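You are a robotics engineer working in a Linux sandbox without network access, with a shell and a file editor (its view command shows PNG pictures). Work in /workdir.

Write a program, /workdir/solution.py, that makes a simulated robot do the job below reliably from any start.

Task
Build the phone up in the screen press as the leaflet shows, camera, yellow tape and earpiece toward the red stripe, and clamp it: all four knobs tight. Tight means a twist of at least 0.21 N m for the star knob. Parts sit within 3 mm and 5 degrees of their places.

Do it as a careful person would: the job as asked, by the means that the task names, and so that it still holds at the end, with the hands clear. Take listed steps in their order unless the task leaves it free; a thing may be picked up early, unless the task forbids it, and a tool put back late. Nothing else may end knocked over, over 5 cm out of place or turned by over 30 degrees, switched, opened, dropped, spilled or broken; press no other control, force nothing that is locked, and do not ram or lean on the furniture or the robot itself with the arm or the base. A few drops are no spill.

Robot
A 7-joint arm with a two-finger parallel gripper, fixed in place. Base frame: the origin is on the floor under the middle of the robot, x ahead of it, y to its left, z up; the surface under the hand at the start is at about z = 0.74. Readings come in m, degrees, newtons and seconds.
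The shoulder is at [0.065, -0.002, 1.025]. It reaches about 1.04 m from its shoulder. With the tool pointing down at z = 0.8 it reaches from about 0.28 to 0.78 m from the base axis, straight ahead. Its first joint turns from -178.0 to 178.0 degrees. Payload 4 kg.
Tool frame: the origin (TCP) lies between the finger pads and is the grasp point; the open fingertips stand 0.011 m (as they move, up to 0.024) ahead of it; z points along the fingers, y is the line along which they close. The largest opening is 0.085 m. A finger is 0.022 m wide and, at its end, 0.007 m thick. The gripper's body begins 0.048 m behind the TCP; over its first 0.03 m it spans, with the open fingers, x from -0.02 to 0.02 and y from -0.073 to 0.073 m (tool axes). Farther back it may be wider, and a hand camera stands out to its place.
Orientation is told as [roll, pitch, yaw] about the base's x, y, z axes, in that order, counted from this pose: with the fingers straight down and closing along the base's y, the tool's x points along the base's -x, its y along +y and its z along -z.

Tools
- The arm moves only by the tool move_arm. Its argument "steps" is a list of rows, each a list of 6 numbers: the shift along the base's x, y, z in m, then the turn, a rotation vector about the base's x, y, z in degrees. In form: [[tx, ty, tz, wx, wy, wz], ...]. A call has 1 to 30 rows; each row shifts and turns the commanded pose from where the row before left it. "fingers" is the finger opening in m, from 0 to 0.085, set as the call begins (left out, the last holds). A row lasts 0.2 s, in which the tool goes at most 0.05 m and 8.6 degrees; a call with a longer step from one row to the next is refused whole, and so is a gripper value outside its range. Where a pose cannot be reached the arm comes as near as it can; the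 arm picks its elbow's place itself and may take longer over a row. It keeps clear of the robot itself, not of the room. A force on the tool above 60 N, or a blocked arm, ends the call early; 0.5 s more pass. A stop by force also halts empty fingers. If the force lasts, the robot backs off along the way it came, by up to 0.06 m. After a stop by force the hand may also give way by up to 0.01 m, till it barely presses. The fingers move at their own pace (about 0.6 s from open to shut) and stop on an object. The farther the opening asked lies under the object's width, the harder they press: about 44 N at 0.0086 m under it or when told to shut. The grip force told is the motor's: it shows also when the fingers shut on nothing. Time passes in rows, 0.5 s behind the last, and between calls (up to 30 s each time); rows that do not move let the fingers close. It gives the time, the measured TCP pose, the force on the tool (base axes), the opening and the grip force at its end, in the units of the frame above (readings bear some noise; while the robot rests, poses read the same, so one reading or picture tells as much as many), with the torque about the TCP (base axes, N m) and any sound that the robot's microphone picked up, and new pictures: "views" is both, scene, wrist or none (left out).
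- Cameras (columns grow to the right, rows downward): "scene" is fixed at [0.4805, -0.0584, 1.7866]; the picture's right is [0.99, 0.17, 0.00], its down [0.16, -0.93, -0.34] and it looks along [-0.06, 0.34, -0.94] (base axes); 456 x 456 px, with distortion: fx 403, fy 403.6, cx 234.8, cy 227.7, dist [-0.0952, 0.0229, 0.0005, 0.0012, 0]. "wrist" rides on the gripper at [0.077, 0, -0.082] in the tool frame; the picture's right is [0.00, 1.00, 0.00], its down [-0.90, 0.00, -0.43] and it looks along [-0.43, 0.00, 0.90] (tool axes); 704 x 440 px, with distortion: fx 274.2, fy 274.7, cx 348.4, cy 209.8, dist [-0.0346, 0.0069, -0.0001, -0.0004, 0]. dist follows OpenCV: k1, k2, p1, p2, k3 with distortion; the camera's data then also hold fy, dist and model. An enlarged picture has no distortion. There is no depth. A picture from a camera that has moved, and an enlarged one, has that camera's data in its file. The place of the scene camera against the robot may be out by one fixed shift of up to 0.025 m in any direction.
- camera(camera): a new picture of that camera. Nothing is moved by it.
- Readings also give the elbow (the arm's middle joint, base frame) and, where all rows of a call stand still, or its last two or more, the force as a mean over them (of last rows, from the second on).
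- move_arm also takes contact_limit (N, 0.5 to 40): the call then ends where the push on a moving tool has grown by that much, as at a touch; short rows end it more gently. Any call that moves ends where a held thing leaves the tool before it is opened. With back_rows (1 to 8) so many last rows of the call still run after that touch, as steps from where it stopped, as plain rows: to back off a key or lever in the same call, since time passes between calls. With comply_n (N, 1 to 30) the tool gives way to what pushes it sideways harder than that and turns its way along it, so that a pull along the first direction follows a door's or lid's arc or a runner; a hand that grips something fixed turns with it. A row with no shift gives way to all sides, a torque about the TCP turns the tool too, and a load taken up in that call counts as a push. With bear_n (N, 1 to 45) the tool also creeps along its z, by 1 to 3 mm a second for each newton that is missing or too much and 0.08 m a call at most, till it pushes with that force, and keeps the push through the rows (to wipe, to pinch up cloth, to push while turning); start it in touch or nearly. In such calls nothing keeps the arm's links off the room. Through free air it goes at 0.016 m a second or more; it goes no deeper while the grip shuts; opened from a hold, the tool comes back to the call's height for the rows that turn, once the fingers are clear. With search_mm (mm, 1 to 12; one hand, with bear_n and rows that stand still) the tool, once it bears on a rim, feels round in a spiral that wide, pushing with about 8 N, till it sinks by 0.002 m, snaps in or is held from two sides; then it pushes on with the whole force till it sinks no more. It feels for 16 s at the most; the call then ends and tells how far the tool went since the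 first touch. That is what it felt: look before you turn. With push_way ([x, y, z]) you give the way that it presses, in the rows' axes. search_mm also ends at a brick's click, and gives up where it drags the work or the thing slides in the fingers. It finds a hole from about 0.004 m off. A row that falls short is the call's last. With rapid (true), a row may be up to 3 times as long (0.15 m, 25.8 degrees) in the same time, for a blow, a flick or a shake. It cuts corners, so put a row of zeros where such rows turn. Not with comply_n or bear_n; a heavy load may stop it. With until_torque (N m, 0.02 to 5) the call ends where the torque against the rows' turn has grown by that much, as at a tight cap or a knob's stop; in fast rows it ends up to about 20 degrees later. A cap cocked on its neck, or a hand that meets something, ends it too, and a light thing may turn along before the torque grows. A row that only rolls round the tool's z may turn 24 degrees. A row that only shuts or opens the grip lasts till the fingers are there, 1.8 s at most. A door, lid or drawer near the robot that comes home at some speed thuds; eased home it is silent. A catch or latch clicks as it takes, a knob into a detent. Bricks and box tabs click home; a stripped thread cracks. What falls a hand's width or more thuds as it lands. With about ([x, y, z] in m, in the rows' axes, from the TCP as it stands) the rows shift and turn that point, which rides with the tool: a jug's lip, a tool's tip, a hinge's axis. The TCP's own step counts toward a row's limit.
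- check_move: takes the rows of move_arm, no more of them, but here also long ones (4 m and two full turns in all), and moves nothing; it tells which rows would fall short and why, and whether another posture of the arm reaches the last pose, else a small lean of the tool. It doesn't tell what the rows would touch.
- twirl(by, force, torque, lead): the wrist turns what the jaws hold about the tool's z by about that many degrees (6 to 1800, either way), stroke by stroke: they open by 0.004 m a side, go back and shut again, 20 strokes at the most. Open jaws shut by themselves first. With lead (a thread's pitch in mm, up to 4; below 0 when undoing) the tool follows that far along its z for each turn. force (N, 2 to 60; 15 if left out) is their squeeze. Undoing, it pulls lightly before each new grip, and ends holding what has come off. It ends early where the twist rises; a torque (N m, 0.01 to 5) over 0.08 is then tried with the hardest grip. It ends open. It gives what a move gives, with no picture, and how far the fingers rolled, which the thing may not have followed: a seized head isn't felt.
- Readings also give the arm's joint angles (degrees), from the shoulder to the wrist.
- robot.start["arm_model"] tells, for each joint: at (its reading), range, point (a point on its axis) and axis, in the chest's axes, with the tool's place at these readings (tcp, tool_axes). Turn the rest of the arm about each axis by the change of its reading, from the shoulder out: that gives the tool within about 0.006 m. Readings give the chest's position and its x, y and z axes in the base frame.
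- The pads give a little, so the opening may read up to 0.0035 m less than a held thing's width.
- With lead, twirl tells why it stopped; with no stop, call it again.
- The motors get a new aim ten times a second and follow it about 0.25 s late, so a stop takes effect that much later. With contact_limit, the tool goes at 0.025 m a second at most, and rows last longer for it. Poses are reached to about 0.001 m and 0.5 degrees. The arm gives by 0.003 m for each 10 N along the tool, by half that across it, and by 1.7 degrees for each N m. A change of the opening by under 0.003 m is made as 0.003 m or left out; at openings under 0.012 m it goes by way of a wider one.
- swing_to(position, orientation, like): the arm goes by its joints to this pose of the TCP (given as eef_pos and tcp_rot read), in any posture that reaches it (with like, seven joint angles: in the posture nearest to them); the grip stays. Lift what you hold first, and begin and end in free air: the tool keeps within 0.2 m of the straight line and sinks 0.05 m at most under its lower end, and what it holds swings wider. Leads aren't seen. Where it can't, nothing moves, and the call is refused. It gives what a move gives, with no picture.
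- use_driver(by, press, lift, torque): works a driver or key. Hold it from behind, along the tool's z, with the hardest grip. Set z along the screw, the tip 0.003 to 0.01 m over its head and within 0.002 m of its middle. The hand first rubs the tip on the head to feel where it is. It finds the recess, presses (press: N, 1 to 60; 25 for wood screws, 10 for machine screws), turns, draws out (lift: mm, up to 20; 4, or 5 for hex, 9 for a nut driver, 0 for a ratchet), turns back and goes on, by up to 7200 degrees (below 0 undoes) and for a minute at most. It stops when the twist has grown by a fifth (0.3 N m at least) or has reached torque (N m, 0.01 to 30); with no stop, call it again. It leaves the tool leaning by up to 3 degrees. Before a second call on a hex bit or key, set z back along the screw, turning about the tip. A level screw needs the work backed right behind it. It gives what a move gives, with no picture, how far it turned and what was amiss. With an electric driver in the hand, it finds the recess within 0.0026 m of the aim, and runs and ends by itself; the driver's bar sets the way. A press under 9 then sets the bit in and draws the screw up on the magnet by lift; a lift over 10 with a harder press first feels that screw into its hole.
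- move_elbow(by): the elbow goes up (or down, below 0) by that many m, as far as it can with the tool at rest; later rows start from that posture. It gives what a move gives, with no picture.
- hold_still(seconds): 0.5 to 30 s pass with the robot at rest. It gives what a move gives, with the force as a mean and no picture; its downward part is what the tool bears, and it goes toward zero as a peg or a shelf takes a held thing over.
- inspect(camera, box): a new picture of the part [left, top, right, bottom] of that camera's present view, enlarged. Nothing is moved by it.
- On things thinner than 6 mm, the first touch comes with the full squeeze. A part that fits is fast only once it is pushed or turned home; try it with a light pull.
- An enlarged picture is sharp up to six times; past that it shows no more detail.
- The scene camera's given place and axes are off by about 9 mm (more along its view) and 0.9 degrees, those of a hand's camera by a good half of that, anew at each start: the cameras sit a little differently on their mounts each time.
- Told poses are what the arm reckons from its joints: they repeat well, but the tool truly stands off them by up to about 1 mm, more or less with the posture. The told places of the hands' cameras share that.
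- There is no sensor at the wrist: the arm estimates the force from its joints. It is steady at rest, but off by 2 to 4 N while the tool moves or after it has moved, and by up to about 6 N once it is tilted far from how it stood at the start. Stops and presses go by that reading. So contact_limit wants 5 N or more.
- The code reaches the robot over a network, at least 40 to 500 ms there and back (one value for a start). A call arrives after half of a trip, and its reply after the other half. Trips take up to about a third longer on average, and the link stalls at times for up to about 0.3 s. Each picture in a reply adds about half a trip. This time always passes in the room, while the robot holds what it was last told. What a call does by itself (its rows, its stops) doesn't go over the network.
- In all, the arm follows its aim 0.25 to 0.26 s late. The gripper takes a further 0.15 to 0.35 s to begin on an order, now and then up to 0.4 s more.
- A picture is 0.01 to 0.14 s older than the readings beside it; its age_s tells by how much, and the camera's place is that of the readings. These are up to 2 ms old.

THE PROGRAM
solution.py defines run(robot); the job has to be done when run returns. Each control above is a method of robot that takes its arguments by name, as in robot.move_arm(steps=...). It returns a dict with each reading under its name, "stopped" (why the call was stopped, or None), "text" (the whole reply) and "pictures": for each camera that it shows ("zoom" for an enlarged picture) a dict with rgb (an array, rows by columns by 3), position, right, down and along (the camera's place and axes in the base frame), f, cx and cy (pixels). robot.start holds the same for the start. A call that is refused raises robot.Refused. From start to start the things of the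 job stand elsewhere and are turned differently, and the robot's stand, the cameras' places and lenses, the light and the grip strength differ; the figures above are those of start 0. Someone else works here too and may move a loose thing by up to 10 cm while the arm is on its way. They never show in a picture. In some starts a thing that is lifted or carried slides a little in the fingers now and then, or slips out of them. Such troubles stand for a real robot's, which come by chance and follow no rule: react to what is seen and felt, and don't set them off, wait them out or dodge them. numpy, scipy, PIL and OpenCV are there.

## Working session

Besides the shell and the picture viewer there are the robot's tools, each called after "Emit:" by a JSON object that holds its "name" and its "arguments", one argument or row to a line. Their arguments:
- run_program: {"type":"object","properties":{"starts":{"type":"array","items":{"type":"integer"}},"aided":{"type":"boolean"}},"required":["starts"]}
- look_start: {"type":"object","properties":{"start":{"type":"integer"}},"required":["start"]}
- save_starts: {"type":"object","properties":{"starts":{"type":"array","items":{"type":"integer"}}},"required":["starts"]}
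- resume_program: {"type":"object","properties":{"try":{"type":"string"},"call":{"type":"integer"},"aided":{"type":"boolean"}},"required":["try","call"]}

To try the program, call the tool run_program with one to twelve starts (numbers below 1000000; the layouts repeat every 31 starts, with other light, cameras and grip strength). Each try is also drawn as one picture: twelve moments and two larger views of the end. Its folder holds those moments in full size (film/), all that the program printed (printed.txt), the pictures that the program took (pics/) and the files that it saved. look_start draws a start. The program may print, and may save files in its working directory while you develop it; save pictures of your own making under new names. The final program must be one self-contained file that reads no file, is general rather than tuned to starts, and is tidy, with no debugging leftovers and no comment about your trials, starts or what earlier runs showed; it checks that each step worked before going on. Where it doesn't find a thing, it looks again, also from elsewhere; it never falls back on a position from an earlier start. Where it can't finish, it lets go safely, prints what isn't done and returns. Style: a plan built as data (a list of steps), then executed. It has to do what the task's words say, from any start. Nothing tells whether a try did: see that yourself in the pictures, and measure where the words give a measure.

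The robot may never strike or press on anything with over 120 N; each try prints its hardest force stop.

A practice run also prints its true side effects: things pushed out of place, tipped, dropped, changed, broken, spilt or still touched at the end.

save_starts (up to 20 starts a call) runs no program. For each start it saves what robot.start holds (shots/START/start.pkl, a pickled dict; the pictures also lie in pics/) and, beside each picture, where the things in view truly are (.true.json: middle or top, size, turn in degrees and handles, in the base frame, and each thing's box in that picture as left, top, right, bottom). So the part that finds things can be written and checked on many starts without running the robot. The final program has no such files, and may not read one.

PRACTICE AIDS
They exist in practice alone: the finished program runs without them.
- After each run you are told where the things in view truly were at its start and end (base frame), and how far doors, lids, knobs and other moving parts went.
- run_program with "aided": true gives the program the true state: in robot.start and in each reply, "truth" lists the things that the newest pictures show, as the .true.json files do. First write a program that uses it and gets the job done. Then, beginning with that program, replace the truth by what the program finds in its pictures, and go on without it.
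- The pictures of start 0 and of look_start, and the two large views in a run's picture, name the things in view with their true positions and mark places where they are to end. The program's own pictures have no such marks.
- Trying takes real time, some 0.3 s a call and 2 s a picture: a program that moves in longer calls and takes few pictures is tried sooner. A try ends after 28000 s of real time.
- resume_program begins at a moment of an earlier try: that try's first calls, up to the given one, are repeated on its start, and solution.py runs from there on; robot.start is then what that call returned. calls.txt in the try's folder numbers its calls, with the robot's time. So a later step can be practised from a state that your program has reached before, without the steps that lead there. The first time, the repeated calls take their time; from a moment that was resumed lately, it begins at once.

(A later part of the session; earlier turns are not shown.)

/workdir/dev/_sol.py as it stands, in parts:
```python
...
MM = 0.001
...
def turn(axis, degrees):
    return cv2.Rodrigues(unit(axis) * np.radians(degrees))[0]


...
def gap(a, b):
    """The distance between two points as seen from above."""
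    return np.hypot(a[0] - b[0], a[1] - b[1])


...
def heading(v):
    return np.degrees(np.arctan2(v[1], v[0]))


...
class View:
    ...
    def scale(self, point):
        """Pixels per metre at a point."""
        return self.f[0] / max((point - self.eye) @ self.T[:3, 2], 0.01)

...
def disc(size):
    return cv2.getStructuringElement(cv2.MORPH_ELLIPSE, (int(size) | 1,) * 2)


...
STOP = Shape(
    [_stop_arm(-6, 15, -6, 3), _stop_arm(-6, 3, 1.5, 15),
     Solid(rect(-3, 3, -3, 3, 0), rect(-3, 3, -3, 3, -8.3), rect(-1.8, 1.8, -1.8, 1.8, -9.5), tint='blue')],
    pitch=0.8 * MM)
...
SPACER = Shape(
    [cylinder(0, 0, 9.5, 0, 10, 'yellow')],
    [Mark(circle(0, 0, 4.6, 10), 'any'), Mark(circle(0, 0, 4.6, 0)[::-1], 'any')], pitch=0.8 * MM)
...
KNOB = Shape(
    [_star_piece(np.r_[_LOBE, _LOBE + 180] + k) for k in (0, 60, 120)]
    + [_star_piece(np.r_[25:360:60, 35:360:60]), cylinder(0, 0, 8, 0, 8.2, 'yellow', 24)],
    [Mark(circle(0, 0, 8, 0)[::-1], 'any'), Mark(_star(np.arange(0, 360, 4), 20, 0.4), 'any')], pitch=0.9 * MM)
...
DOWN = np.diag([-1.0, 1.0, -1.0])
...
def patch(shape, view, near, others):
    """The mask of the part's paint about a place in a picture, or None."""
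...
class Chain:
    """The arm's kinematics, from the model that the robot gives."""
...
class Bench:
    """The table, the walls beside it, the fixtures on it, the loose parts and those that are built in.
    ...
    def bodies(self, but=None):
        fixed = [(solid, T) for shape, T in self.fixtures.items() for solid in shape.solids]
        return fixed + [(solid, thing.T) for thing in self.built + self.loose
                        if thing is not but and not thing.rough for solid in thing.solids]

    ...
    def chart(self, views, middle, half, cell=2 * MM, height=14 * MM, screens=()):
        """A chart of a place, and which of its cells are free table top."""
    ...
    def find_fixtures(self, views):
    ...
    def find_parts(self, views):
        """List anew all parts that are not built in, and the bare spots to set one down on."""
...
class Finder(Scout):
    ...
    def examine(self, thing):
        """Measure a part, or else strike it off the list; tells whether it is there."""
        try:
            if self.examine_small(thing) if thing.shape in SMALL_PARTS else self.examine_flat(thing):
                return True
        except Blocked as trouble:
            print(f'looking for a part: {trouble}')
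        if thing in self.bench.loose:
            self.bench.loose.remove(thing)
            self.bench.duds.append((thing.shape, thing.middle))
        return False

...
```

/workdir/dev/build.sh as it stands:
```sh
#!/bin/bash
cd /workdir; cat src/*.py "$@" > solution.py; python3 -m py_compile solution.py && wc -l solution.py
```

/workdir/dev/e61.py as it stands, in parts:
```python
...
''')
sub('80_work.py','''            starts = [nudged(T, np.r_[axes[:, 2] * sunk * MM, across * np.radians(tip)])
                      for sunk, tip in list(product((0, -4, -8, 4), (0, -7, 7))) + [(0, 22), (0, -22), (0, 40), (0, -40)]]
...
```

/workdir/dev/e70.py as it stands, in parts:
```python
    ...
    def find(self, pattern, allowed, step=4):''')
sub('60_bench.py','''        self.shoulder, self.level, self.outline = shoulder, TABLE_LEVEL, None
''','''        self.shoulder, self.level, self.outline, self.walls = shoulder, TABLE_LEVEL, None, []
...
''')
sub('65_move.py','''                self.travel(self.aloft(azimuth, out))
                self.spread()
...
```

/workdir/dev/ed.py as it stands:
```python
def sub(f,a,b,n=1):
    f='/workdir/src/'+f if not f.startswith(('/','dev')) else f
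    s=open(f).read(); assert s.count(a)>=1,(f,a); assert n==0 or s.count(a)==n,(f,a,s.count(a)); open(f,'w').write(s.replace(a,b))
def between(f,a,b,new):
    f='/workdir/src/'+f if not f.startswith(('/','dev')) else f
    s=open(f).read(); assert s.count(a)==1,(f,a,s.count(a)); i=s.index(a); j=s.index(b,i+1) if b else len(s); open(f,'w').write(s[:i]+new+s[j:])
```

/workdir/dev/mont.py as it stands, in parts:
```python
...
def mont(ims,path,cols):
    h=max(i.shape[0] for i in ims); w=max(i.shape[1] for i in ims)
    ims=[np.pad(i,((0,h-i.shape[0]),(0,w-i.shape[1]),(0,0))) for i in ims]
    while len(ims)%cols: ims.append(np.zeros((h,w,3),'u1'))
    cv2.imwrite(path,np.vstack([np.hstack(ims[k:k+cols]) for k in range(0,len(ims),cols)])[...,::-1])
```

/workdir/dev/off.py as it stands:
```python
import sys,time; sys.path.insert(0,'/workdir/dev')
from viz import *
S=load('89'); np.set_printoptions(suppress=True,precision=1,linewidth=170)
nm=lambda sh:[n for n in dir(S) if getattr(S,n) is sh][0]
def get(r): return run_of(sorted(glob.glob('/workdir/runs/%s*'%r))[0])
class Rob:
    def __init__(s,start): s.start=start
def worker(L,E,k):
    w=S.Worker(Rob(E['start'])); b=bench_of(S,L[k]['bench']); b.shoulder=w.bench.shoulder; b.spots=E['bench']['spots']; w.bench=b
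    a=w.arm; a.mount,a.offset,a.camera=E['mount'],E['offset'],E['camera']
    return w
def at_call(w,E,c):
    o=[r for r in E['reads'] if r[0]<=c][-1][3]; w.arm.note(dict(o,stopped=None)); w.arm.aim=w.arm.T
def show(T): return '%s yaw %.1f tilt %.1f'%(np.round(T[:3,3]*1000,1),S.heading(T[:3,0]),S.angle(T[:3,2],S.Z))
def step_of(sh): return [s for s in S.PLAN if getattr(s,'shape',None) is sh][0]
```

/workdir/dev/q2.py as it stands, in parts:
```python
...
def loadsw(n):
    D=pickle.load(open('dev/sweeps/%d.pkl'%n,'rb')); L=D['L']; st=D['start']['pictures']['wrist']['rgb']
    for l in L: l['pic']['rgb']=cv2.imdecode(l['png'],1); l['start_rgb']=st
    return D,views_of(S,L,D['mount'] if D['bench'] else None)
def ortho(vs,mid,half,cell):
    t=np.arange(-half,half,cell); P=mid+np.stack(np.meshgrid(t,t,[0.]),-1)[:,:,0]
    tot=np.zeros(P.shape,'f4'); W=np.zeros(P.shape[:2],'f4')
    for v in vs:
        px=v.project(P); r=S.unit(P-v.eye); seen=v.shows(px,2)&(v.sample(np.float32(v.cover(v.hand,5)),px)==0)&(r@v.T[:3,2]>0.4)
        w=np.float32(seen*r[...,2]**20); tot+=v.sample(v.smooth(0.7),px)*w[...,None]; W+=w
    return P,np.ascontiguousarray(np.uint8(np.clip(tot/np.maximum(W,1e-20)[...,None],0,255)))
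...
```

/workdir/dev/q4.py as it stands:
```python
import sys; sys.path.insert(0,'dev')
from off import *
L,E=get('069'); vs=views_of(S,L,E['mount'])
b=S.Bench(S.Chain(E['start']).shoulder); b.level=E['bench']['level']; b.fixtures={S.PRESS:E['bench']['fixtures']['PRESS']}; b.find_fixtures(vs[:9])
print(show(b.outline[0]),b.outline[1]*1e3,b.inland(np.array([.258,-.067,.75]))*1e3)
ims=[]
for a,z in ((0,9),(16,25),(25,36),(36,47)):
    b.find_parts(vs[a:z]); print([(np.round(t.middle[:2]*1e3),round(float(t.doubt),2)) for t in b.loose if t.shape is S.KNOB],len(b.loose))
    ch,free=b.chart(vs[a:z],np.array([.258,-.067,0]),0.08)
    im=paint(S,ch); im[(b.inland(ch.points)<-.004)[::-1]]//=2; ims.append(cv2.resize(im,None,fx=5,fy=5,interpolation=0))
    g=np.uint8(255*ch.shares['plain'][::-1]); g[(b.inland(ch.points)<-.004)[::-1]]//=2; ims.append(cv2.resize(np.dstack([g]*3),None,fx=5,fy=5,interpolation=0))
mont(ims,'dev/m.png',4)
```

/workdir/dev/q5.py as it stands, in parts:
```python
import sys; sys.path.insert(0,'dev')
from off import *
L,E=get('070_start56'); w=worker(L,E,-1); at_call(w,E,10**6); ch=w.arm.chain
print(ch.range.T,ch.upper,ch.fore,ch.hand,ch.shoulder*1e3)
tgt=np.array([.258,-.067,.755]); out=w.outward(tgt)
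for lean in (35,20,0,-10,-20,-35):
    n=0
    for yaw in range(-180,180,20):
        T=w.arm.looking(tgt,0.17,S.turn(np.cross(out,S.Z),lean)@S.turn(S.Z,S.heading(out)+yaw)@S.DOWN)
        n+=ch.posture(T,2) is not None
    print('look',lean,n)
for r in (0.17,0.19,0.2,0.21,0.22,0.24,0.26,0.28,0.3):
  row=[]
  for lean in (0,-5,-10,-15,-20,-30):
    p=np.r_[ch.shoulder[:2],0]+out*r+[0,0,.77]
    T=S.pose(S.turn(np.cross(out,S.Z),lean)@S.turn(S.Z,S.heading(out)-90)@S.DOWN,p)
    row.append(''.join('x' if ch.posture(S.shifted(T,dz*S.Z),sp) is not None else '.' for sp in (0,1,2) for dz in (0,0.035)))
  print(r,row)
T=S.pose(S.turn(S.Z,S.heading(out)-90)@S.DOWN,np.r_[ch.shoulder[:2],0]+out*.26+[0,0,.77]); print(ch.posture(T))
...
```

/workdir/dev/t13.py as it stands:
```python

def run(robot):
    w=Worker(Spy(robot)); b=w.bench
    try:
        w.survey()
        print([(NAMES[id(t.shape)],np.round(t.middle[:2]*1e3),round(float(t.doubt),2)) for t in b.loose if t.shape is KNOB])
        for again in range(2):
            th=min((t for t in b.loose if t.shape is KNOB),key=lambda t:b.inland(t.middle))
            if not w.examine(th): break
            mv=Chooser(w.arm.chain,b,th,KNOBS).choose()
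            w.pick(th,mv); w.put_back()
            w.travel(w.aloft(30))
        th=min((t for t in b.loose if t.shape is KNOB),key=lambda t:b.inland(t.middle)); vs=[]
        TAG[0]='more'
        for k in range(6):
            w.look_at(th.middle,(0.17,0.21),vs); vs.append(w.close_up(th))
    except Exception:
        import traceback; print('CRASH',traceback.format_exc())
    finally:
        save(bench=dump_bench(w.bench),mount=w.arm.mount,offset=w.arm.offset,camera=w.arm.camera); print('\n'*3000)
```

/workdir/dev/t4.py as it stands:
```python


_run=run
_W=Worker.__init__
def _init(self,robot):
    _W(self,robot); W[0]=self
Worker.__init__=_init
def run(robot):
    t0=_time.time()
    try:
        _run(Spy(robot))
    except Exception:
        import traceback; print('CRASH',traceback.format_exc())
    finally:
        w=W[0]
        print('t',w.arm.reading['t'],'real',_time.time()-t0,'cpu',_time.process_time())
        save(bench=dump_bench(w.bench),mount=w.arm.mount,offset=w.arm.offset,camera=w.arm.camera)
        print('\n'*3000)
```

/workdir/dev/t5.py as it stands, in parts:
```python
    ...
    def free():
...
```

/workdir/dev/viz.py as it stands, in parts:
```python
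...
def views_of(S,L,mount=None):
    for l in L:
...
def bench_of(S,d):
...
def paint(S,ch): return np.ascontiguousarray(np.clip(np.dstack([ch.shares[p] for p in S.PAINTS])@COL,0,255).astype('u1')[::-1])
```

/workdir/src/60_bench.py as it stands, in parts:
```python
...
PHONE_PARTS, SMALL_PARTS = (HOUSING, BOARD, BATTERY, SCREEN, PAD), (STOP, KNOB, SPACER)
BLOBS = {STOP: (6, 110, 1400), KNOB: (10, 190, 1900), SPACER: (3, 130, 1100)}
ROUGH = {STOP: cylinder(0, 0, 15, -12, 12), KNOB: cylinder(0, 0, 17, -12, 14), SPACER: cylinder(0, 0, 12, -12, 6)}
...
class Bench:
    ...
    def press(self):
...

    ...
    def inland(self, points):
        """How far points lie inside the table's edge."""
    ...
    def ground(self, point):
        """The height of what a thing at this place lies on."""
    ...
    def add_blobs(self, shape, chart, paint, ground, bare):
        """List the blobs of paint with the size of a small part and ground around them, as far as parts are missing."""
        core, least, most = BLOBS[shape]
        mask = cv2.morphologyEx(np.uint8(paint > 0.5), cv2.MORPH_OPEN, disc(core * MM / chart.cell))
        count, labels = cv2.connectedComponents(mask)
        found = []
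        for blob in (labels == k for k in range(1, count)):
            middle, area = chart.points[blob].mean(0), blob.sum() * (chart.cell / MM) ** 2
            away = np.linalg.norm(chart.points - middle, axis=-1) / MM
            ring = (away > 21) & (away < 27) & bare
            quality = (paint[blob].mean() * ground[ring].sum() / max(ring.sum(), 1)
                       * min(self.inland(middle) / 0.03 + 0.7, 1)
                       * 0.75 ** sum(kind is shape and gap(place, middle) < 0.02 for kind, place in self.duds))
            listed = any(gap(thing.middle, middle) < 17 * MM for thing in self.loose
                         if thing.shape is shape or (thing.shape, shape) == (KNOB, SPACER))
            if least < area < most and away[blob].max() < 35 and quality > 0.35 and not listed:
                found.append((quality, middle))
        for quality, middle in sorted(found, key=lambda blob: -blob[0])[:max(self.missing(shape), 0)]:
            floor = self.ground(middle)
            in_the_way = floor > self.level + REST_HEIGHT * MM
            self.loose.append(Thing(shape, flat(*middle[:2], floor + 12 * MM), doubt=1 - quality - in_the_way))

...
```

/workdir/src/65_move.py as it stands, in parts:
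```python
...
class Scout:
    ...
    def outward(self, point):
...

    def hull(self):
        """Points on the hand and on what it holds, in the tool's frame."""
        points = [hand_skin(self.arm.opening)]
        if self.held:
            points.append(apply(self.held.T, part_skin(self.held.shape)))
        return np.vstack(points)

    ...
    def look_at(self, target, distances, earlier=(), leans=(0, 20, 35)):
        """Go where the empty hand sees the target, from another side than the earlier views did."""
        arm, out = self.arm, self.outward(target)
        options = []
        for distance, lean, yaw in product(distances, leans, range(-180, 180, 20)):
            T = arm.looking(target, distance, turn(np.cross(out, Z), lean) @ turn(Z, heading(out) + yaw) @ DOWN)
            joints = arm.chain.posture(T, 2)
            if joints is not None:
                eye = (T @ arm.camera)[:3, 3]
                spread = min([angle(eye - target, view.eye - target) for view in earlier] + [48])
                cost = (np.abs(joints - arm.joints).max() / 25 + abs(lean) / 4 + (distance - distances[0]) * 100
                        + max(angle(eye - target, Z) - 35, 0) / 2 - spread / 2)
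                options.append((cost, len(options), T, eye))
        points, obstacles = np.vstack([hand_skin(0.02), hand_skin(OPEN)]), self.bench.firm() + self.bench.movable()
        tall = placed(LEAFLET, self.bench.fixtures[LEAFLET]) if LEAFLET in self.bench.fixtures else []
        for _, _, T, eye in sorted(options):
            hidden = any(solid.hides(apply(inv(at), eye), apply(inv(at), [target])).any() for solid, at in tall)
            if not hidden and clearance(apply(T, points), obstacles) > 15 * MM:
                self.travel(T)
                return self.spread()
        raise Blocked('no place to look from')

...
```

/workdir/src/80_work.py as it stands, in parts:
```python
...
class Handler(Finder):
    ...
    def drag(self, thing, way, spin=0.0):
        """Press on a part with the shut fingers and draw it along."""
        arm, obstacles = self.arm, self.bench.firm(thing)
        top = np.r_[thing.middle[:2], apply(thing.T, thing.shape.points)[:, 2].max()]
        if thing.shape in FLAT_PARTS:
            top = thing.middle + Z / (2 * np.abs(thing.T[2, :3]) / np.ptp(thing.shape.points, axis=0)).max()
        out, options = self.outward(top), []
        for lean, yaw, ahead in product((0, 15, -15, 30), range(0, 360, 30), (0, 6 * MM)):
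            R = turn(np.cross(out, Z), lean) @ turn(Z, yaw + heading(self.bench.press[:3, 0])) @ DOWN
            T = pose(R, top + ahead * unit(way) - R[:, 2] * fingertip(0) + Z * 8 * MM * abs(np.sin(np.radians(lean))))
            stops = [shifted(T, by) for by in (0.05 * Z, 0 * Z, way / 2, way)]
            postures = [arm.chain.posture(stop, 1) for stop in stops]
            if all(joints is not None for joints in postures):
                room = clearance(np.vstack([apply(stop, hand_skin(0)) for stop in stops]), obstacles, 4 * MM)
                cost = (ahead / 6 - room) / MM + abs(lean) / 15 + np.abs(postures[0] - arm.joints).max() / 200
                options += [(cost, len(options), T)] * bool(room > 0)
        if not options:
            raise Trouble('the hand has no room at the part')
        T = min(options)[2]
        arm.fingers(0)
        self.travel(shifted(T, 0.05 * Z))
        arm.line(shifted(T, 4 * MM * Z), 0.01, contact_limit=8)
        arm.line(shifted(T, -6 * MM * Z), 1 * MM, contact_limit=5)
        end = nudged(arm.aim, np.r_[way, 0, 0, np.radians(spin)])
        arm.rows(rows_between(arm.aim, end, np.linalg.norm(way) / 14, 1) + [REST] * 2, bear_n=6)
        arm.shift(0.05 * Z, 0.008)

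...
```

```bash
cd /workdir; sed -i "s/if r\[0\]<=c\]\[-1\]/if r[0]<=c and 'tcp_rot' in r[3]][-1]/" dev/off.py; python3 dev/q5.py; cat src/58_plan.py src/90_run.py
```

```text
[[-175. -126. -175.    2. -175. -117. -175.]
 [ 175.  126.  175.  145.  175.  117.  175.]] 0.4207417260030196 0.3144321866476141 0.3095003231016085 [  60.1    0.  1024.7]
look 35 0
look 20 0
look 0 0
look -10 17
look -20 17
look -35 17
0.17 ['......', '......', '......', '.x....', 'xxxx..', 'xxxxxx']
0.19 ['......', '......', '......', 'xxxx..', 'xxxxxx', 'xxxxxx']
0.2 ['......', '......', '.x....', 'xxxx.x', 'xxxxxx', 'xxxxxx']
0.21 ['......', '......', 'xx.x..', 'xxxxxx', 'xxxxxx', 'xxxxxx']
0.22 ['......', '.x....', 'xxxx..', 'xxxxxx', 'xxxxxx', 'xxxxxx']
0.24 ['......', 'xx.x..', 'xxxxxx', 'xxxxxx', 'xxxxxx', 'xxxxxx']
0.26 ['.x.x..', 'xxxxxx', 'xxxxxx', 'xxxxxx', 'xxxxxx', 'xxxxxx']
0.28 ['xx.x.x', 'xxxxxx', 'xxxxxx', 'xxxxxx', 'xxxxxx', 'xxxxxx']
0.3 ['xxxx.x', 'xxxxxx', 'xxxxxx', 'xxxxxx', 'xxxxxx', 'xxxxxx']
None
(False, '[261.8 -69.1 770.5] yaw -29.0 tilt 165.0', '[ 540.2 -241.7  741.9] yaw -36.1 tilt 9.9')
# ---------------------------------------------------------------- the job

ANY_YAW, LEAD = tuple(range(0, 360, 30)), 1.25


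@dataclass(eq=False)
class Surveying:
    """The press, the other fixtures and the parts are found."""
    name: str
    tries: int


@dataclass(eq=False)
class Fitting:
    """A step of the leaflet: parts of one shape, and their seats on the press.

    `entry`: how high (mm) over its seat a part first meets anything.
    `margin`: how far (mm) beside its seat it still finds its way in.
    `thread`: how much (mm) of that way it is screwed.
    `push`: the force (N) that takes it down.
    `yaws`: the turns about z that leave it the same.
    `lean`: how far the hand may lean while it sets the part in.
    `guide`: the thing whose edges show where the seat is.
    """
    name: str
    shape: Shape
    seats: list
    entry: float
    margin: float = 1.4
    thread: float = 0.0
    push: float = 6.0
    yaws: tuple = (0,)
    lean: float = 16.0
    guide: Shape = PRESS

    def nearest(self, goal, T):
        """A seat, turned as near to pose T as leaves the part the same."""
        way = (inv(goal) @ T)[:3, 0]
        yaws = [heading(way)] if self.yaws is ANY_YAW else self.yaws
        return goal @ flat(0, 0, 0, max(yaws, key=lambda yaw: turn(Z, yaw)[:, 0] @ way))

    def holds(self, goal, T):
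        """Whether a part at pose T sits in a seat."""
        off = (apply(T, self.shape.points) - apply(self.nearest(goal, T), self.shape.points)) / MM
        return np.hypot(*off.T[:2]).max() < 3 and off[:, 2].max() < 2.2 + 0.6 * self.thread


@dataclass(eq=False)
class Clamping:
    """The knobs are turned crosswise, round by round, till all hold against the round's torque (N m).

    Within `gap` mm of its spacer a knob gets only `turn` degrees a round, so that the bars stay level.
    The later rounds ask for less, since the pads of a weak hand slip on a knob that is well tight.
    """
    name: str
    knobs: Fitting
    gap: float
    turn: float
    torques: tuple


def seat(x, y, z, yaw=0):
    return flat(x * MM, y * MM, z * MM, yaw)


KNOBS = Fitting('star knobs', KNOB, [seat(x, y, 40.1) for x, y in STUDS], 7.4, thread=6.4, push=4, yaws=ANY_YAW, lean=1)
PLAN = [
    Surveying('survey', tries=3),
    Fitting('corner stops', STOP, [seat(x, y, 0, 90 * k) for k, (x, y) in enumerate(HOLES)], 9.5, push=10, lean=23),
    Fitting('housing', HOUSING, [seat(0, 0, 0)], 13.5),
    Fitting('logic board', BOARD, [seat(39.6, 0, 2.2)], 5.8, margin=0.8, guide=HOUSING),
    Fitting('battery', BATTERY, [seat(-12.95, 0, 2.2)], 5.8, margin=0.8, guide=HOUSING),
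    Fitting('screen', SCREEN, [seat(0, 0, 8)], 5.5),
    Fitting('pressure pad', PAD, [seat(0, 0, 11.3)], 2.2, yaws=(0, 180)),
    Fitting('clamp bars', BAR, [seat(x, 0, 20.1) for x in (-32, 32)], 27.4, yaws=(0, 180)),
    Fitting('spacers', SPACER, [seat(x, y, 30.1) for x, y in STUDS], 17.4, yaws=ANY_YAW, lean=23),
    KNOBS,
    Clamping('clamp', KNOBS, gap=0.65, turn=70, torques=(0.4,) * 4 + (0.31,) * 3 + (0.26,) * 10)]


def run(robot):
    """Work through the plan. Whatever stops it, the hand lets go and goes clear."""
    worker, steps = Worker(robot), list(PLAN)
    try:
        while steps:
            worker.do(steps[0])
            print('done:', steps.pop(0).name)
    except Exception as trouble:
        print(f'stopped: {trouble!r}')
        print('not done:', ', '.join(step.name for step in steps))
    worker.retire()
```

```bash
cd /workdir; cat > dev/q6.py <<'EOF'
import sys; sys.path.insert(0,'dev')
from q2 import *
ims=[]
for r in ('070_start25','070_start87','070_start56'):
    L,E=get(r); vs=views_of(S,L,E['mount']); b=bench_of(S,E['bench']); b.shoulder=S.Chain(E['start']).shoulder
    n=[k for k,l in enumerate(L) if l['tag']=='calibrate'][0]
    D=dict(L=[dict(l,pic=dict(l['pic'],rgb=None)) for l in L[:n]],cal=None,bench=E['bench'],mount=E['mount'],start=E['start'])
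    if r[-2:]!='25': pickle.dump(D,open('dev/sweeps/%s.pkl'%r[-2:],'wb'))
    mid=np.array([.40,-.03,.754]); ch,free=b.chart(vs[:n],mid,0.17,0.001)
    ims+=[ortho(vs[:n],mid,0.17,0.001)[1][::-1],paint(S,ch),np.dstack([np.uint8(255*ch.shares['plain'][::-1])]*3)]
mont(ims,'dev/m.png',3)
EOF
python3 dev/q6.py; grep -n "RACK" src/30_models.py; sed -n '/^RACK/,/^$/p' src/30_models.py
```

```text
28:RACK = Shape([block(-140, 140, -140, 140, 0, WOOD_HEIGHT, 'red'), block(-126.5, 126.5, -128, -89.5, 0, 20.5)]
RACK = Shape([block(-140, 140, -140, 140, 0, WOOD_HEIGHT, 'red'), block(-126.5, 126.5, -128, -89.5, 0, 20.5)]
             + [block(-125, -39, y - 7, y + 7, 0, REST_HEIGHT) for y in (20, 80)], pitch=5 * MM,
             pattern=[('wood', -5, 5, -5, 5), ('plain', -114, -106, 10, 90), ('plain', -58, -50, 10, 90)] + _RIM)
LEAFLET_LEAN = pose(turn(X, 50))
LEAFLET = Shape([Solid(apply(LEAFLET_LEAN, rect(-212, 212, 0, 340, 1)), rect(-212, 212, 0, 220, 0))],
                [Mark(apply(LEAFLET_LEAN, rect(-210, 210, 0, 335, 1.5)), 'grey', (0, 1, 3))], pitch=6 * MM,
                pattern=[('white', -10, 10, 5, 10), ('white', -200, -100, 5, 10), ('white', 100, 200, 5, 10),
                         ('ground', -200, -100, -12, -6), ('ground', 100, 200, -12, -6),
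                         ('ground', -226, -218, 0, 8), ('ground', 218, 226, 0, 8)])
```

View /workdir/dev/m.png

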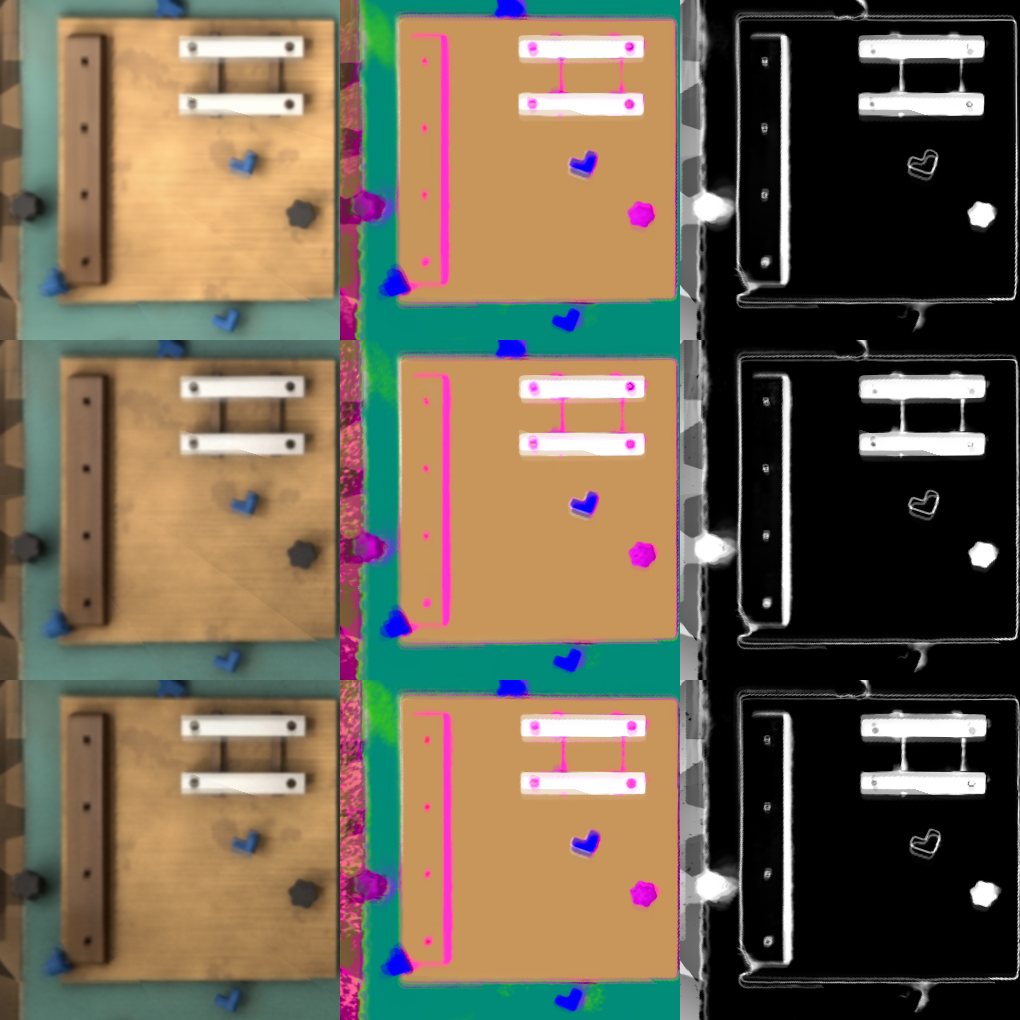

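```bash
cd /workdir/dev; cat > e71.py <<'EOF'
from ed import *
sub('60_bench.py','BLOBS = {STOP: (6, 110, 1400), KNOB: (10, 190, 1900), SPACER: (3, 130, 1100)}',
 'BLOBS = {STOP: ([6], 110, 1400), KNOB: ([14, 10], 190, 1900), SPACER: ([3], 130, 1100)}  # thickness and area, in mm')
between('60_bench.py','''        core, least, most = BLOBS[shape]''','''        for quality, middle in sorted(found''','''        (cores, least, most), found = BLOBS[shape], []
        listed = [thing.middle for thing in self.loose if thing.shape is shape or (thing.shape, shape) == (KNOB, SPACER)]
        for core in cores:
            mask = cv2.morphologyEx(np.uint8(paint > 0.5), cv2.MORPH_OPEN, disc(core * MM / chart.cell))
            count, labels = cv2.connectedComponents(mask)
            for blob in (labels == k for k in range(1, count)):
                middle, area = chart.points[blob].mean(0), blob.sum() * (chart.cell / MM) ** 2
                away = np.linalg.norm(chart.points - middle, axis=-1) / MM
                ring = (away > 21) & (away < 27) & bare
                quality = (paint[blob].mean() * ground[ring].sum() / max(ring.sum(), 1)
                           * min(self.inland(middle) / 0.03 + 0.7, 1)
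                           * 0.75 ** sum(kind is shape and gap(place, middle) < 0.02 for kind, place in self.duds))
                new = all(gap(other, middle) > 17 * MM for other in listed)
                if least < area < most and away[blob].max() < 35 and quality > 0.35 and new:
                    found.append((quality * (core / cores[0]) ** 2, middle))
            listed += [middle for _, middle in found]
''')
sub('65_move.py','''    def hull(self):''','''    def leaning(self, point, degrees):
        """A turn that tips the hand outward, to reach far; close to the base it tips it inward."""
        return turn(np.cross(self.outward(point), Z), degrees if gap(point, self.bench.shoulder) > 0.33 else -degrees)

    def hull(self):''')
sub('65_move.py','''        arm, out = self.arm, self.outward(target)
        options = []
''','''        arm, azimuth = self.arm, heading(self.outward(target))
        options = []
''')
sub('65_move.py','turn(np.cross(out, Z), lean) @ turn(Z, heading(out) + yaw) @ DOWN','self.leaning(target, lean) @ turn(Z, azimuth + yaw) @ DOWN')
sub('80_work.py','''        out, options = self.outward(top), []
''','''        options = []
''')
sub('80_work.py','R = turn(np.cross(out, Z), lean) @ turn(Z, yaw + heading(self.bench.press[:3, 0])) @ DOWN','R = self.leaning(top, lean) @ turn(Z, yaw + heading(self.bench.press[:3, 0])) @ DOWN')
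EOF
python3 e71.py; cd ..; awk 'length>120{print FILENAME": "FNR}' src/*.py; python3 dev/q4.py; (python3 dev/sv.py - 0 1 2 3 4 5 6 7 8 9 10 11 12 13 14 15 16 17 > /tmp/sv1.txt 2>&1 &) ; sleep 3; python3 dev/sv.py - 25 56 87 18 19 32 33 36 37 38 39 40 41 43 70 99 103; sleep 20; cat /tmp/sv1.txt
```

```text
src/60_bench.py: 148
[590.2 265.7 754.6] yaw 0.7 tilt 0.0 [347.5 687.5] 10.956025389154078
[(array([530., -75.]), 0.04), (array([687.,  17.]), 0.04), (array([ 444., -250.]), 0.05), (array([262., -70.]), 0.35)] 19
[(array([687.,  16.]), 0.04), (array([ 443., -250.]), 0.05), (array([531., -75.]), 0.05), (array([262., -70.]), 0.34)] 19
[(array([ 443., -251.]), 0.05), (array([688.,  16.]), 0.05), (array([528., -75.]), 0.07), (array([ 876., -357.]), 0.26)] 19
[(array([534., -75.]), 0.03), (array([685.,  18.]), 0.03), (array([ 443., -248.]), 0.06), (array([261., -68.]), 0.29)] 19
25 - ['new KNOB [260. -70.]']
56 - ['new KNOB [265. -67.]']
87 - ['new KNOB [840. 573.]']
18 - ['new KNOB [552. 705.]']
19 - []
32 - ['miss STOP [0.475, 0.027]', 'short STOP 1', 'new KNOB [610.  41.]']
33 - []
36 - []
37 - []
38 - []
39 - []
40 - []
41 - []
43 - []
70 - []
99 - []
103 - []
0 - []
1 - []
2 - []
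3 - []
4 - ['LEAFLET off 6 mm 0 deg']
5 - []
6 - []
7 - []
8 - []
9 - []
10 - []
11 - ['new KNOB [601. -21.]']
12 - []
13 - []
14 - []
15 - []
16 - []
17 - []
```

```bash
cd /workdir; cat > dev/q7.py <<'EOF'
import sys; sys.path.insert(0,'dev')
from q2 import *
ims=[]
for n,x,y in ((87,840,573),(18,552,705),(32,610,41),(11,601,-21)):
    D,vs=loadsw(n); b=S.Bench(S.Chain(D['start']).shoulder); b.level=D['bench']['level']; b.fixtures={S.PRESS:D['bench']['fixtures']['PRESS']}; b.find_fixtures(vs); b.find_parts(vs)
    print(n,[(np.round(t.middle[:2]*1e3),round(float(t.doubt),2)) for t in b.loose if t.shape is S.KNOB],[np.round(T[:2,3]*1e3) for k,T,m in D['bench']['loose'] if k=='KNOB'])
    mid=np.array([x/1e3,y/1e3,.754]); ch,free=b.chart(vs,mid,0.12,0.001); p=paint(S,ch); p[~free[::-1]]//=3
    ims+=[ortho(vs,mid,0.12,0.001)[1][::-1],p]
mont(ims,'dev/m.png',4)
EOF
python3 dev/q7.py
```

```text
87 [(array([689.,  17.]), 0.04), (array([ 446., -250.]), 0.05), (array([533., -75.]), 0.06), (array([840., 573.]), 0.27)] [array([689.,  17.]), array([ 445., -250.]), array([533., -75.]), array([261., -69.])]
18 [(array([599., 259.]), 0.03), (array([599., 336.]), 0.05), (array([ 629., -106.]), 0.09), (array([552., 705.]), 0.43)] [array([599., 259.]), array([599., 336.]), array([793., -49.]), array([ 629., -106.])]
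32 [(array([679.,  15.]), 0.03), (array([752., 244.]), 0.04), (array([340., 265.]), 0.05), (array([610.,  41.]), 0.12)] [array([752., 244.]), array([340., 266.]), array([679.,  15.]), array([585., 347.])]
11 [(array([884., 204.]), 0.03), (array([657.,  94.]), 0.03), (array([794., -67.]), 0.06), (array([601., -21.]), 0.25)] [array([657.,  94.]), array([884., 204.]), array([794., -67.]), array([158., 967.])]
```

View /workdir/dev/m.png

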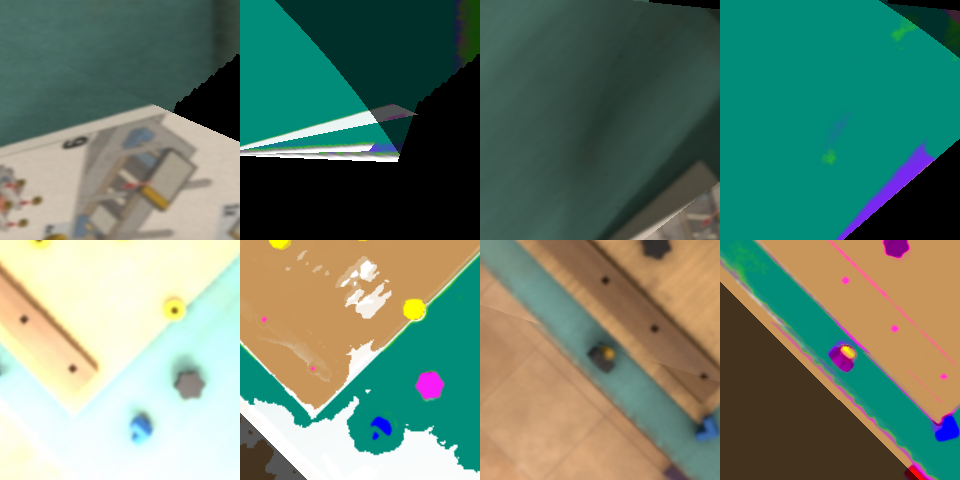

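```bash
cd /workdir/dev; cat > e72.py <<'EOF'
from ed import *
sub('60_bench.py','BLOBS = {STOP: ([6], 110, 1400), KNOB: ([14, 10], 190, 1900), SPACER: ([3], 130, 1100)}  # thickness and area, in mm',
 'BLOBS = {STOP: (6, 110, 1400), KNOB: (10, 190, 1900), SPACER: (3, 130, 1100)}  # thickness and areas, in mm')
between('60_bench.py','''        (cores, least, most), found''','''        for quality, middle in sorted(found''','''        core, least, most = BLOBS[shape]
        mask = cv2.morphologyEx(np.uint8(paint > 0.5), cv2.MORPH_OPEN, disc(core * MM / chart.cell))
        thick = cv2.erode(mask, disc((core + 4) * MM / chart.cell))
        count, labels = cv2.connectedComponents(mask)
        found = []
        for blob in (labels == k for k in range(1, count)):
            middle, area = chart.points[blob].mean(0), blob.sum() * (chart.cell / MM) ** 2
            away = np.linalg.norm(chart.points - middle, axis=-1) / MM
            ring = (away > 21) & (away < 27) & bare
            quality = (paint[blob].mean() * ground[ring].sum() / max(ring.sum(), 1)
                       * min(self.inland(middle) / 0.03 + 0.7, 1)
                       * 0.75 ** sum(kind is shape and gap(place, middle) < 0.02 for kind, place in self.duds))
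            listed = any(gap(thing.middle, middle) < 17 * MM for thing in self.loose
                         if thing.shape is shape or (thing.shape, shape) == (KNOB, SPACER))
            if least < area < most and away[blob].max() < 35 and quality > 0.35 and not listed:
                found.append((quality * (1 if thick[blob].any() else 0.65), middle))
''')
EOF
python3 e72.py; cd ..; awk 'length>120{print FILENAME": "FNR}' src/*.py; python3 dev/q4.py; (python3 dev/sv.py - 0 1 2 3 4 5 6 7 8 9 10 11 12 13 14 15 16 17 > /tmp/sv1.txt 2>&1 &) ; sleep 3; python3 dev/sv.py - 25 56 87 18 19 32 33 36 37 38 39 40 41 43 70 99 103 | grep -v '\[\]'; sleep 25; grep -v '\[\]' /tmp/sv1.txt; wc -l /tmp/sv1.txt
```

```text
[590.2 265.7 754.6] yaw 0.7 tilt 0.0 [347.5 687.5] 10.956025389154078
[(array([ 444., -250.]), 0.05), (array([687.,  17.]), 0.05), (array([530., -75.]), 0.05), (array([262., -70.]), 0.35)] 19
[(array([687.,  17.]), 0.04), (array([ 443., -250.]), 0.05), (array([531., -75.]), 0.06), (array([262., -70.]), 0.34)] 19
[(array([ 443., -251.]), 0.05), (array([688.,  16.]), 0.06), (array([528., -75.]), 0.08), (array([264., -70.]), 0.45)] 19
[(array([534., -75.]), 0.04), (array([686.,  17.]), 0.04), (array([ 443., -248.]), 0.06), (array([261., -68.]), 0.29)] 19
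25 - ['new KNOB [260. -70.]']
56 - ['new KNOB [265. -67.]']
32 - ['miss STOP [0.475, 0.027]', 'short STOP 1', 'new KNOB [611.  41.]']
4 - ['LEAFLET off 6 mm 0 deg']
11 - ['new KNOB [601. -20.]']
18 /tmp/sv1.txt
```

```bash
cd /workdir; mv src src_new; cp -r old/src_068 src; python3 dev/sv.py - 32 4; rm -r src; mv src_new src; sed -i "s/th=min((t for t in b.loose if t.shape is KNOB),key=lambda t:b.inland(t.middle))/th=min((t for t in b.loose if t.shape is KNOB),key=lambda t:gap(t.middle,b.shoulder))/" dev/t13.py; dev/build.sh dev/rec.py dev/t4.py dev/t13.py
```

```text
32 - ['miss STOP [0.475, 0.027]', 'short STOP 1', 'new KNOB [611.  41.]']
4 - ['LEAFLET off 6 mm 0 deg']
2643 solution.py
```

Emit:
{"name": "run_program", "arguments": {
  "starts": [25,56,87]
}}

```text
start 25: the program ran to its end; ended at 272 s after 129 calls; force stops 0; side effects: none; picture: runs/071_start25/film.png
truly, at the start (base frame, m): gold phone housing middle [0.33, 0.522, 0.76], turned -97.0 degrees; blue logic board middle [0.377, 0.665, 0.758], turned -97.0 degrees; flat phone battery middle [0.486, 0.652, 0.758], turned -97.0 degrees; new phone screen middle [0.419, 0.512, 0.758], turned -97.0 degrees; orange pressure pad middle [0.509, 0.501, 0.76], turned -97.0 degrees; blue corner stop middle [0.396, 0.132, 0.746], turned 134.0 degrees; blue corner stop middle [0.288, -0.146, 0.759], turned -73.0 degrees; blue corner stop middle [0.477, -0.022, 0.759], turned -110.0 degrees; blue corner stop middle [0.457, -0.179, 0.751], turned -113.0 degrees; clamp bar middle [0.475, 0.093, 0.761], turned -90.0 degrees; clamp bar middle [0.475, 0.037, 0.761], turned -90.0 degrees; yellow spacer middle [0.549, 0.257, 0.745], turned 26.0 degrees; yellow spacer middle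 [0.32, 0.304, 0.745], turned -67.0 degrees; yellow spacer middle [0.338, -0.216, 0.745], turned -81.0 degrees; yellow spacer middle [0.283, 0.215, 0.745], turned -68.0 degrees; star knob middle [0.258, -0.067, 0.75], turned 31.0 degrees
truly, at the end (base frame, m): gold phone housing middle [0.33, 0.522, 0.76], turned -97.0 degrees; blue logic board middle [0.377, 0.665, 0.758], turned -97.0 degrees; flat phone battery middle [0.486, 0.652, 0.758], turned -97.0 degrees; new phone screen middle [0.419, 0.512, 0.758], turned -97.0 degrees; orange pressure pad middle [0.509, 0.501, 0.76], turned -97.0 degrees; blue corner stop middle [0.396, 0.132, 0.746], turned 134.0 degrees; blue corner stop middle [0.288, -0.146, 0.759], turned -73.0 degrees; blue corner stop middle [0.457, -0.179, 0.751], turned -113.0 degrees; clamp bar middle [0.475, 0.093, 0.761], turned -90.0 degrees; yellow spacer middle [0.549, 0.257, 0.745], turned 26.0 degrees; yellow spacer middle [0.338, -0.216, 0.745], turned -81.0 degrees; star knob middle [0.258, -0.068, 0.75], turned 31.0 degrees; star knob middle [0.688, 0.016, 0.75], turned -47.0 degrees; star knob middle [0.442, -0.25, 0.75], turned 38.0 degrees; star knob middle [0.533, -0.075, 0.758], turned 47.0 degrees; press parts board middle [0.425, -0.02, 0.75], turned -90.0 degrees

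start 56: the program ran to its end; ended at 265 s after 128 calls; force stops 0; side effects: none; picture: runs/071_start56/film.png
truly, at the start (base frame, m): gold phone housing middle [0.33, 0.522, 0.76], turned -97.0 degrees; blue logic board middle [0.377, 0.665, 0.758], turned -97.0 degrees; flat phone battery middle [0.486, 0.652, 0.758], turned -97.0 degrees; new phone screen middle [0.419, 0.512, 0.758], turned -97.0 degrees; orange pressure pad middle [0.509, 0.501, 0.76], turned -97.0 degrees; blue corner stop middle [0.396, 0.132, 0.746], turned 134.0 degrees; blue corner stop middle [0.288, -0.146, 0.759], turned -73.0 degrees; blue corner stop middle [0.477, -0.022, 0.759], turned -110.0 degrees; blue corner stop middle [0.457, -0.179, 0.751], turned -113.0 degrees; clamp bar middle [0.475, 0.093, 0.761], turned -90.0 degrees; clamp bar middle [0.475, 0.037, 0.761], turned -90.0 degrees; yellow spacer middle [0.549, 0.257, 0.745], turned 26.0 degrees; yellow spacer middle [0.32, 0.304, 0.745], turned -67.0 degrees; yellow spacer middle [0.338, -0.216, 0.745], turned -81.0 degrees; yellow spacer middle [0.283, 0.215, 0.745], turned -68.0 degrees; star knob middle [0.258, -0.067, 0.75], turned 31.0 degrees
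truly, at the end (base frame, m): gold phone housing middle [0.33, 0.522, 0.76], turned -97.0 degrees; blue logic board middle [0.377, 0.665, 0.758], turned -97.0 degrees; flat phone battery middle [0.486, 0.652, 0.758], turned -97.0 degrees; new phone screen middle [0.419, 0.512, 0.758], turned -97.0 degrees; orange pressure pad middle [0.509, 0.501, 0.76], turned -97.0 degrees; blue corner stop middle [0.396, 0.132, 0.746], turned 134.0 degrees; blue corner stop middle [0.288, -0.146, 0.759], turned -73.0 degrees; blue corner stop middle [0.477, -0.022, 0.759], turned -110.0 degrees; blue corner stop middle [0.457, -0.179, 0.751], turned -113.0 degrees; clamp bar middle [0.475, 0.093, 0.761], turned -90.0 degrees; clamp bar middle [0.475, 0.037, 0.761], turned -90.0 degrees; yellow spacer middle [0.549, 0.257, 0.745], turned 26.0 degrees; yellow spacer middle [0.32, 0.304, 0.745], turned -67.0 degrees; yellow spacer middle [0.338, -0.216, 0.745], turned -81.0 degrees; yellow spacer middle [0.283, 0.215, 0.745], turned -68.0 degrees; star knob middle [0.259, -0.066, 0.75], turned 31.0 degrees

start 87: the program ran to its end; ended at 256 s after 128 calls; force stops 0; side effects: none; picture: runs/071_start87/film.png
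truly, at the start (base frame, m): gold phone housing middle [0.33, 0.522, 0.76], turned -97.0 degrees; blue logic board middle [0.377, 0.665, 0.758], turned -97.0 degrees; flat phone battery middle [0.486, 0.652, 0.758], turned -97.0 degrees; new phone screen middle [0.419, 0.512, 0.758], turned -97.0 degrees; orange pressure pad middle [0.509, 0.501, 0.76], turned -97.0 degrees; blue corner stop middle [0.396, 0.132, 0.746], turned 134.0 degrees; blue corner stop middle [0.288, -0.146, 0.759], turned -73.0 degrees; blue corner stop middle [0.477, -0.022, 0.759], turned -110.0 degrees; blue corner stop middle [0.457, -0.179, 0.751], turned -113.0 degrees; clamp bar middle [0.475, 0.093, 0.761], turned -90.0 degrees; clamp bar middle [0.475, 0.037, 0.761], turned -90.0 degrees; yellow spacer middle [0.549, 0.257, 0.745], turned 26.0 degrees; yellow spacer middle [0.32, 0.304, 0.745], turned -67.0 degrees; yellow spacer middle [0.338, -0.216, 0.745], turned -81.0 degrees; yellow spacer middle [0.283, 0.215, 0.745], turned -68.0 degrees; star knob middle [0.258, -0.067, 0.75], turned 31.0 degrees
truly, at the end (base frame, m): gold phone housing middle [0.33, 0.522, 0.76], turned -97.0 degrees; blue logic board middle [0.377, 0.665, 0.758], turned -97.0 degrees; flat phone battery middle [0.486, 0.652, 0.758], turned -97.0 degrees; new phone screen middle [0.419, 0.512, 0.758], turned -97.0 degrees; orange pressure pad middle [0.509, 0.501, 0.76], turned -97.0 degrees; blue corner stop middle [0.396, 0.132, 0.746], turned 134.0 degrees; blue corner stop middle [0.288, -0.146, 0.759], turned -73.0 degrees; blue corner stop middle [0.477, -0.022, 0.759], turned -110.0 degrees; blue corner stop middle [0.457, -0.179, 0.751], turned -113.0 degrees; clamp bar middle [0.475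, 0.093, 0.761], turned -90.0 degrees; clamp bar middle [0.475, 0.037, 0.761], turned -90.0 degrees; yellow spacer middle [0.549, 0.257, 0.745], turned 26.0 degrees; yellow spacer middle [0.32, 0.304, 0.745], turned -67.0 degrees; yellow spacer middle [0.338, -0.216, 0.745], turned -81.0 degrees; yellow spacer middle [0.283, 0.215, 0.745], turned -68.0 degrees; star knob middle [0.259, -0.067, 0.75], turned 31.0 degrees
```

```bash
cd /workdir; dev/build.sh; for s in 25 56 87; do grep -v '^$' runs/071_start$s/printed.txt | cut -c1-200; done; cat > dev/q8.py <<'EOF'
import sys; sys.path.insert(0,'dev')
from off import *
ims=[]
for r in sys.argv[1:]:
    L,E=get(r); vs=views_of(S,L); b=bench_of(S,E['bench']); near=np.array([.262,-.068,.752])
    b.loose=[t for t in b.loose if S.gap(t.middle,near)>.02]
    for v,l in zip(vs,L):
        if l['tag'] in ('more','examine_small') and not v.dist.any():
            m=S.patch(S.KNOB,v,near,b.bodies()); im=np.ascontiguousarray((255*(v.rgb/255.)**0.7).astype('u1'))
            if m is not None: im[m&(cv2.erode(np.uint8(m),None,iterations=2)==0)]=(255,0,0)
            cv2.putText(im,l['tag'][:4]+' %s'%(m is not None and int(m.sum()/(v.scale(near)*1e-3)**2)),(5,40),0,1.3,(255,255,0),2); ims.append(cv2.resize(im,None,fx=.36,fy=.36,interpolation=cv2.INTER_AREA))
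mont(ims,'dev/m.png',6)
EOF
python3 dev/q8.py 071_start25 071_start56 071_start87
```

```text
2536 solution.py
 calibrate #48 p15 [439.5 269.  758.2] yaw -90.4 tilt 0.0
[('KNOB', array([688.,  15.]), 0.05), ('KNOB', array([532., -75.]), 0.05), ('KNOB', array([ 444., -250.]), 0.06), ('KNOB', array([261., -68.]), 0.33)]
 examine_small #55 p18 KNOB True [257.3 -67.4 740.2] yaw 30.6 tilt 0.0
 choose #55 p18 w28+12 15>6 down [ 540.  -241.7  741.5] yaw -36.1 tilt 9.9
 regard #67 p20 0.73 [-0.21  0.15  0.06  0.09 -0.17  0.5 ]
 pick #69 p20 op 28.4 grip 18
 let_go #73 [ 338.1 -180.   -17.8] yaw 120.4 tilt 0.2 F [-1.1, -3.5, 2.8]
 put_back #76 p20 
 examine_small #87 p23 KNOB True [257.  -67.8 740.2] yaw 30.7 tilt 0.0
 choose #87 p23 w28+12 15>6 down [ 540.  -241.7  741.5] yaw -36.1 tilt 9.9
 regard #98 p25 0.73 [-0.01  0.17  0.    0.18 -0.15  0.64]
 pick #100 p25 op 28.4 grip 18
 let_go #104 [ 338.4 -179.7  -17.5] yaw 120.5 tilt 0.2 F [-1.6, 0.5, 2.9]
 put_back #107 p25 
 calibrate #48 p15 [440.9 269.8 758.6] yaw -90.1 tilt 0.0
[('KNOB', array([689.,  17.]), 0.04), ('KNOB', array([534., -74.]), 0.05), ('KNOB', array([ 446., -249.]), 0.06), ('KNOB', array([265., -67.]), 0.32)]
 examine_small #55 p18 KNOB True [258.8 -67.4 740.6] yaw 30.9 tilt 0.0
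 choose #55 p18 w28+12 15>6 down [ 540.2 -241.7  741.9] yaw -36.1 tilt 9.9
 regard #66 p20 0.61 [-0.12  0.13  0.03 -0.37 -0.09 -1.4 ]
 pick #68 p20 op 28.8 grip 36
 let_go #72 [ 336.8 -181.2  -17.7] yaw 122.1 tilt 0.3 F [0.1, 0.4, 1.8]
 put_back #75 p20 
 examine_small #86 p23 KNOB True [259.6 -66.8 740.6] yaw 30.9 tilt 0.0
 choose #86 p23 w28+12 15>6 down [ 540.2 -241.7  741.9] yaw -36.1 tilt 9.9
 regard #97 p25 0.74 [ 0.24 -0.03 -0.06 -0.   -0.12 -0.1 ]
 pick #99 p25 op 28.3 grip 36
 let_go #103 [ 336.8 -180.9  -17.9] yaw 121.2 tilt 0.3 F [0.0, 1.5, 0.7]
 put_back #106 p25 
 calibrate #48 p15 [439.6 269.5 757.3] yaw -90.1 tilt 0.0
[('KNOB', array([689.,  16.]), 0.04), ('KNOB', array([533., -75.]), 0.06), ('KNOB', array([ 446., -250.]), 0.06), ('KNOB', array([261., -69.]), 0.31)]
 examine_small #55 p18 KNOB True [257.4 -67.6 739.3] yaw 31.0 tilt 0.0
 choose #55 p18 w28+12 15>6 down [ 540.2 -241.6  740.7] yaw -36.1 tilt 9.9
 regard #66 p20 0.59 [-0.23  0.22  0.06 -0.24 -0.12 -0.95]
 pick #68 p20 op 28.5 grip 24
 let_go #72 [ 336.6 -182.2  -17.5] yaw 122.0 tilt 0.1 F [-0.1, 0.6, 1.4]
 put_back #75 p20 
 examine_small #86 p23 KNOB True [257.8 -67.2 739.3] yaw 31.0 tilt 0.0
 choose #86 p23 w28+12 15>6 down [ 540.2 -241.6  740.7] yaw -36.1 tilt 9.9
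 regard #97 p25 0.72 [-0.05 -0.07  0.01  0.02 -0.14 -0.01]
 pick #99 p25 op 28.5 grip 30
 let_go #103 [ 335.7 -181.7  -17.9] yaw 120.9 tilt 0.3 F [0.1, -0.6, 1.6]
 put_back #106 p25 
```

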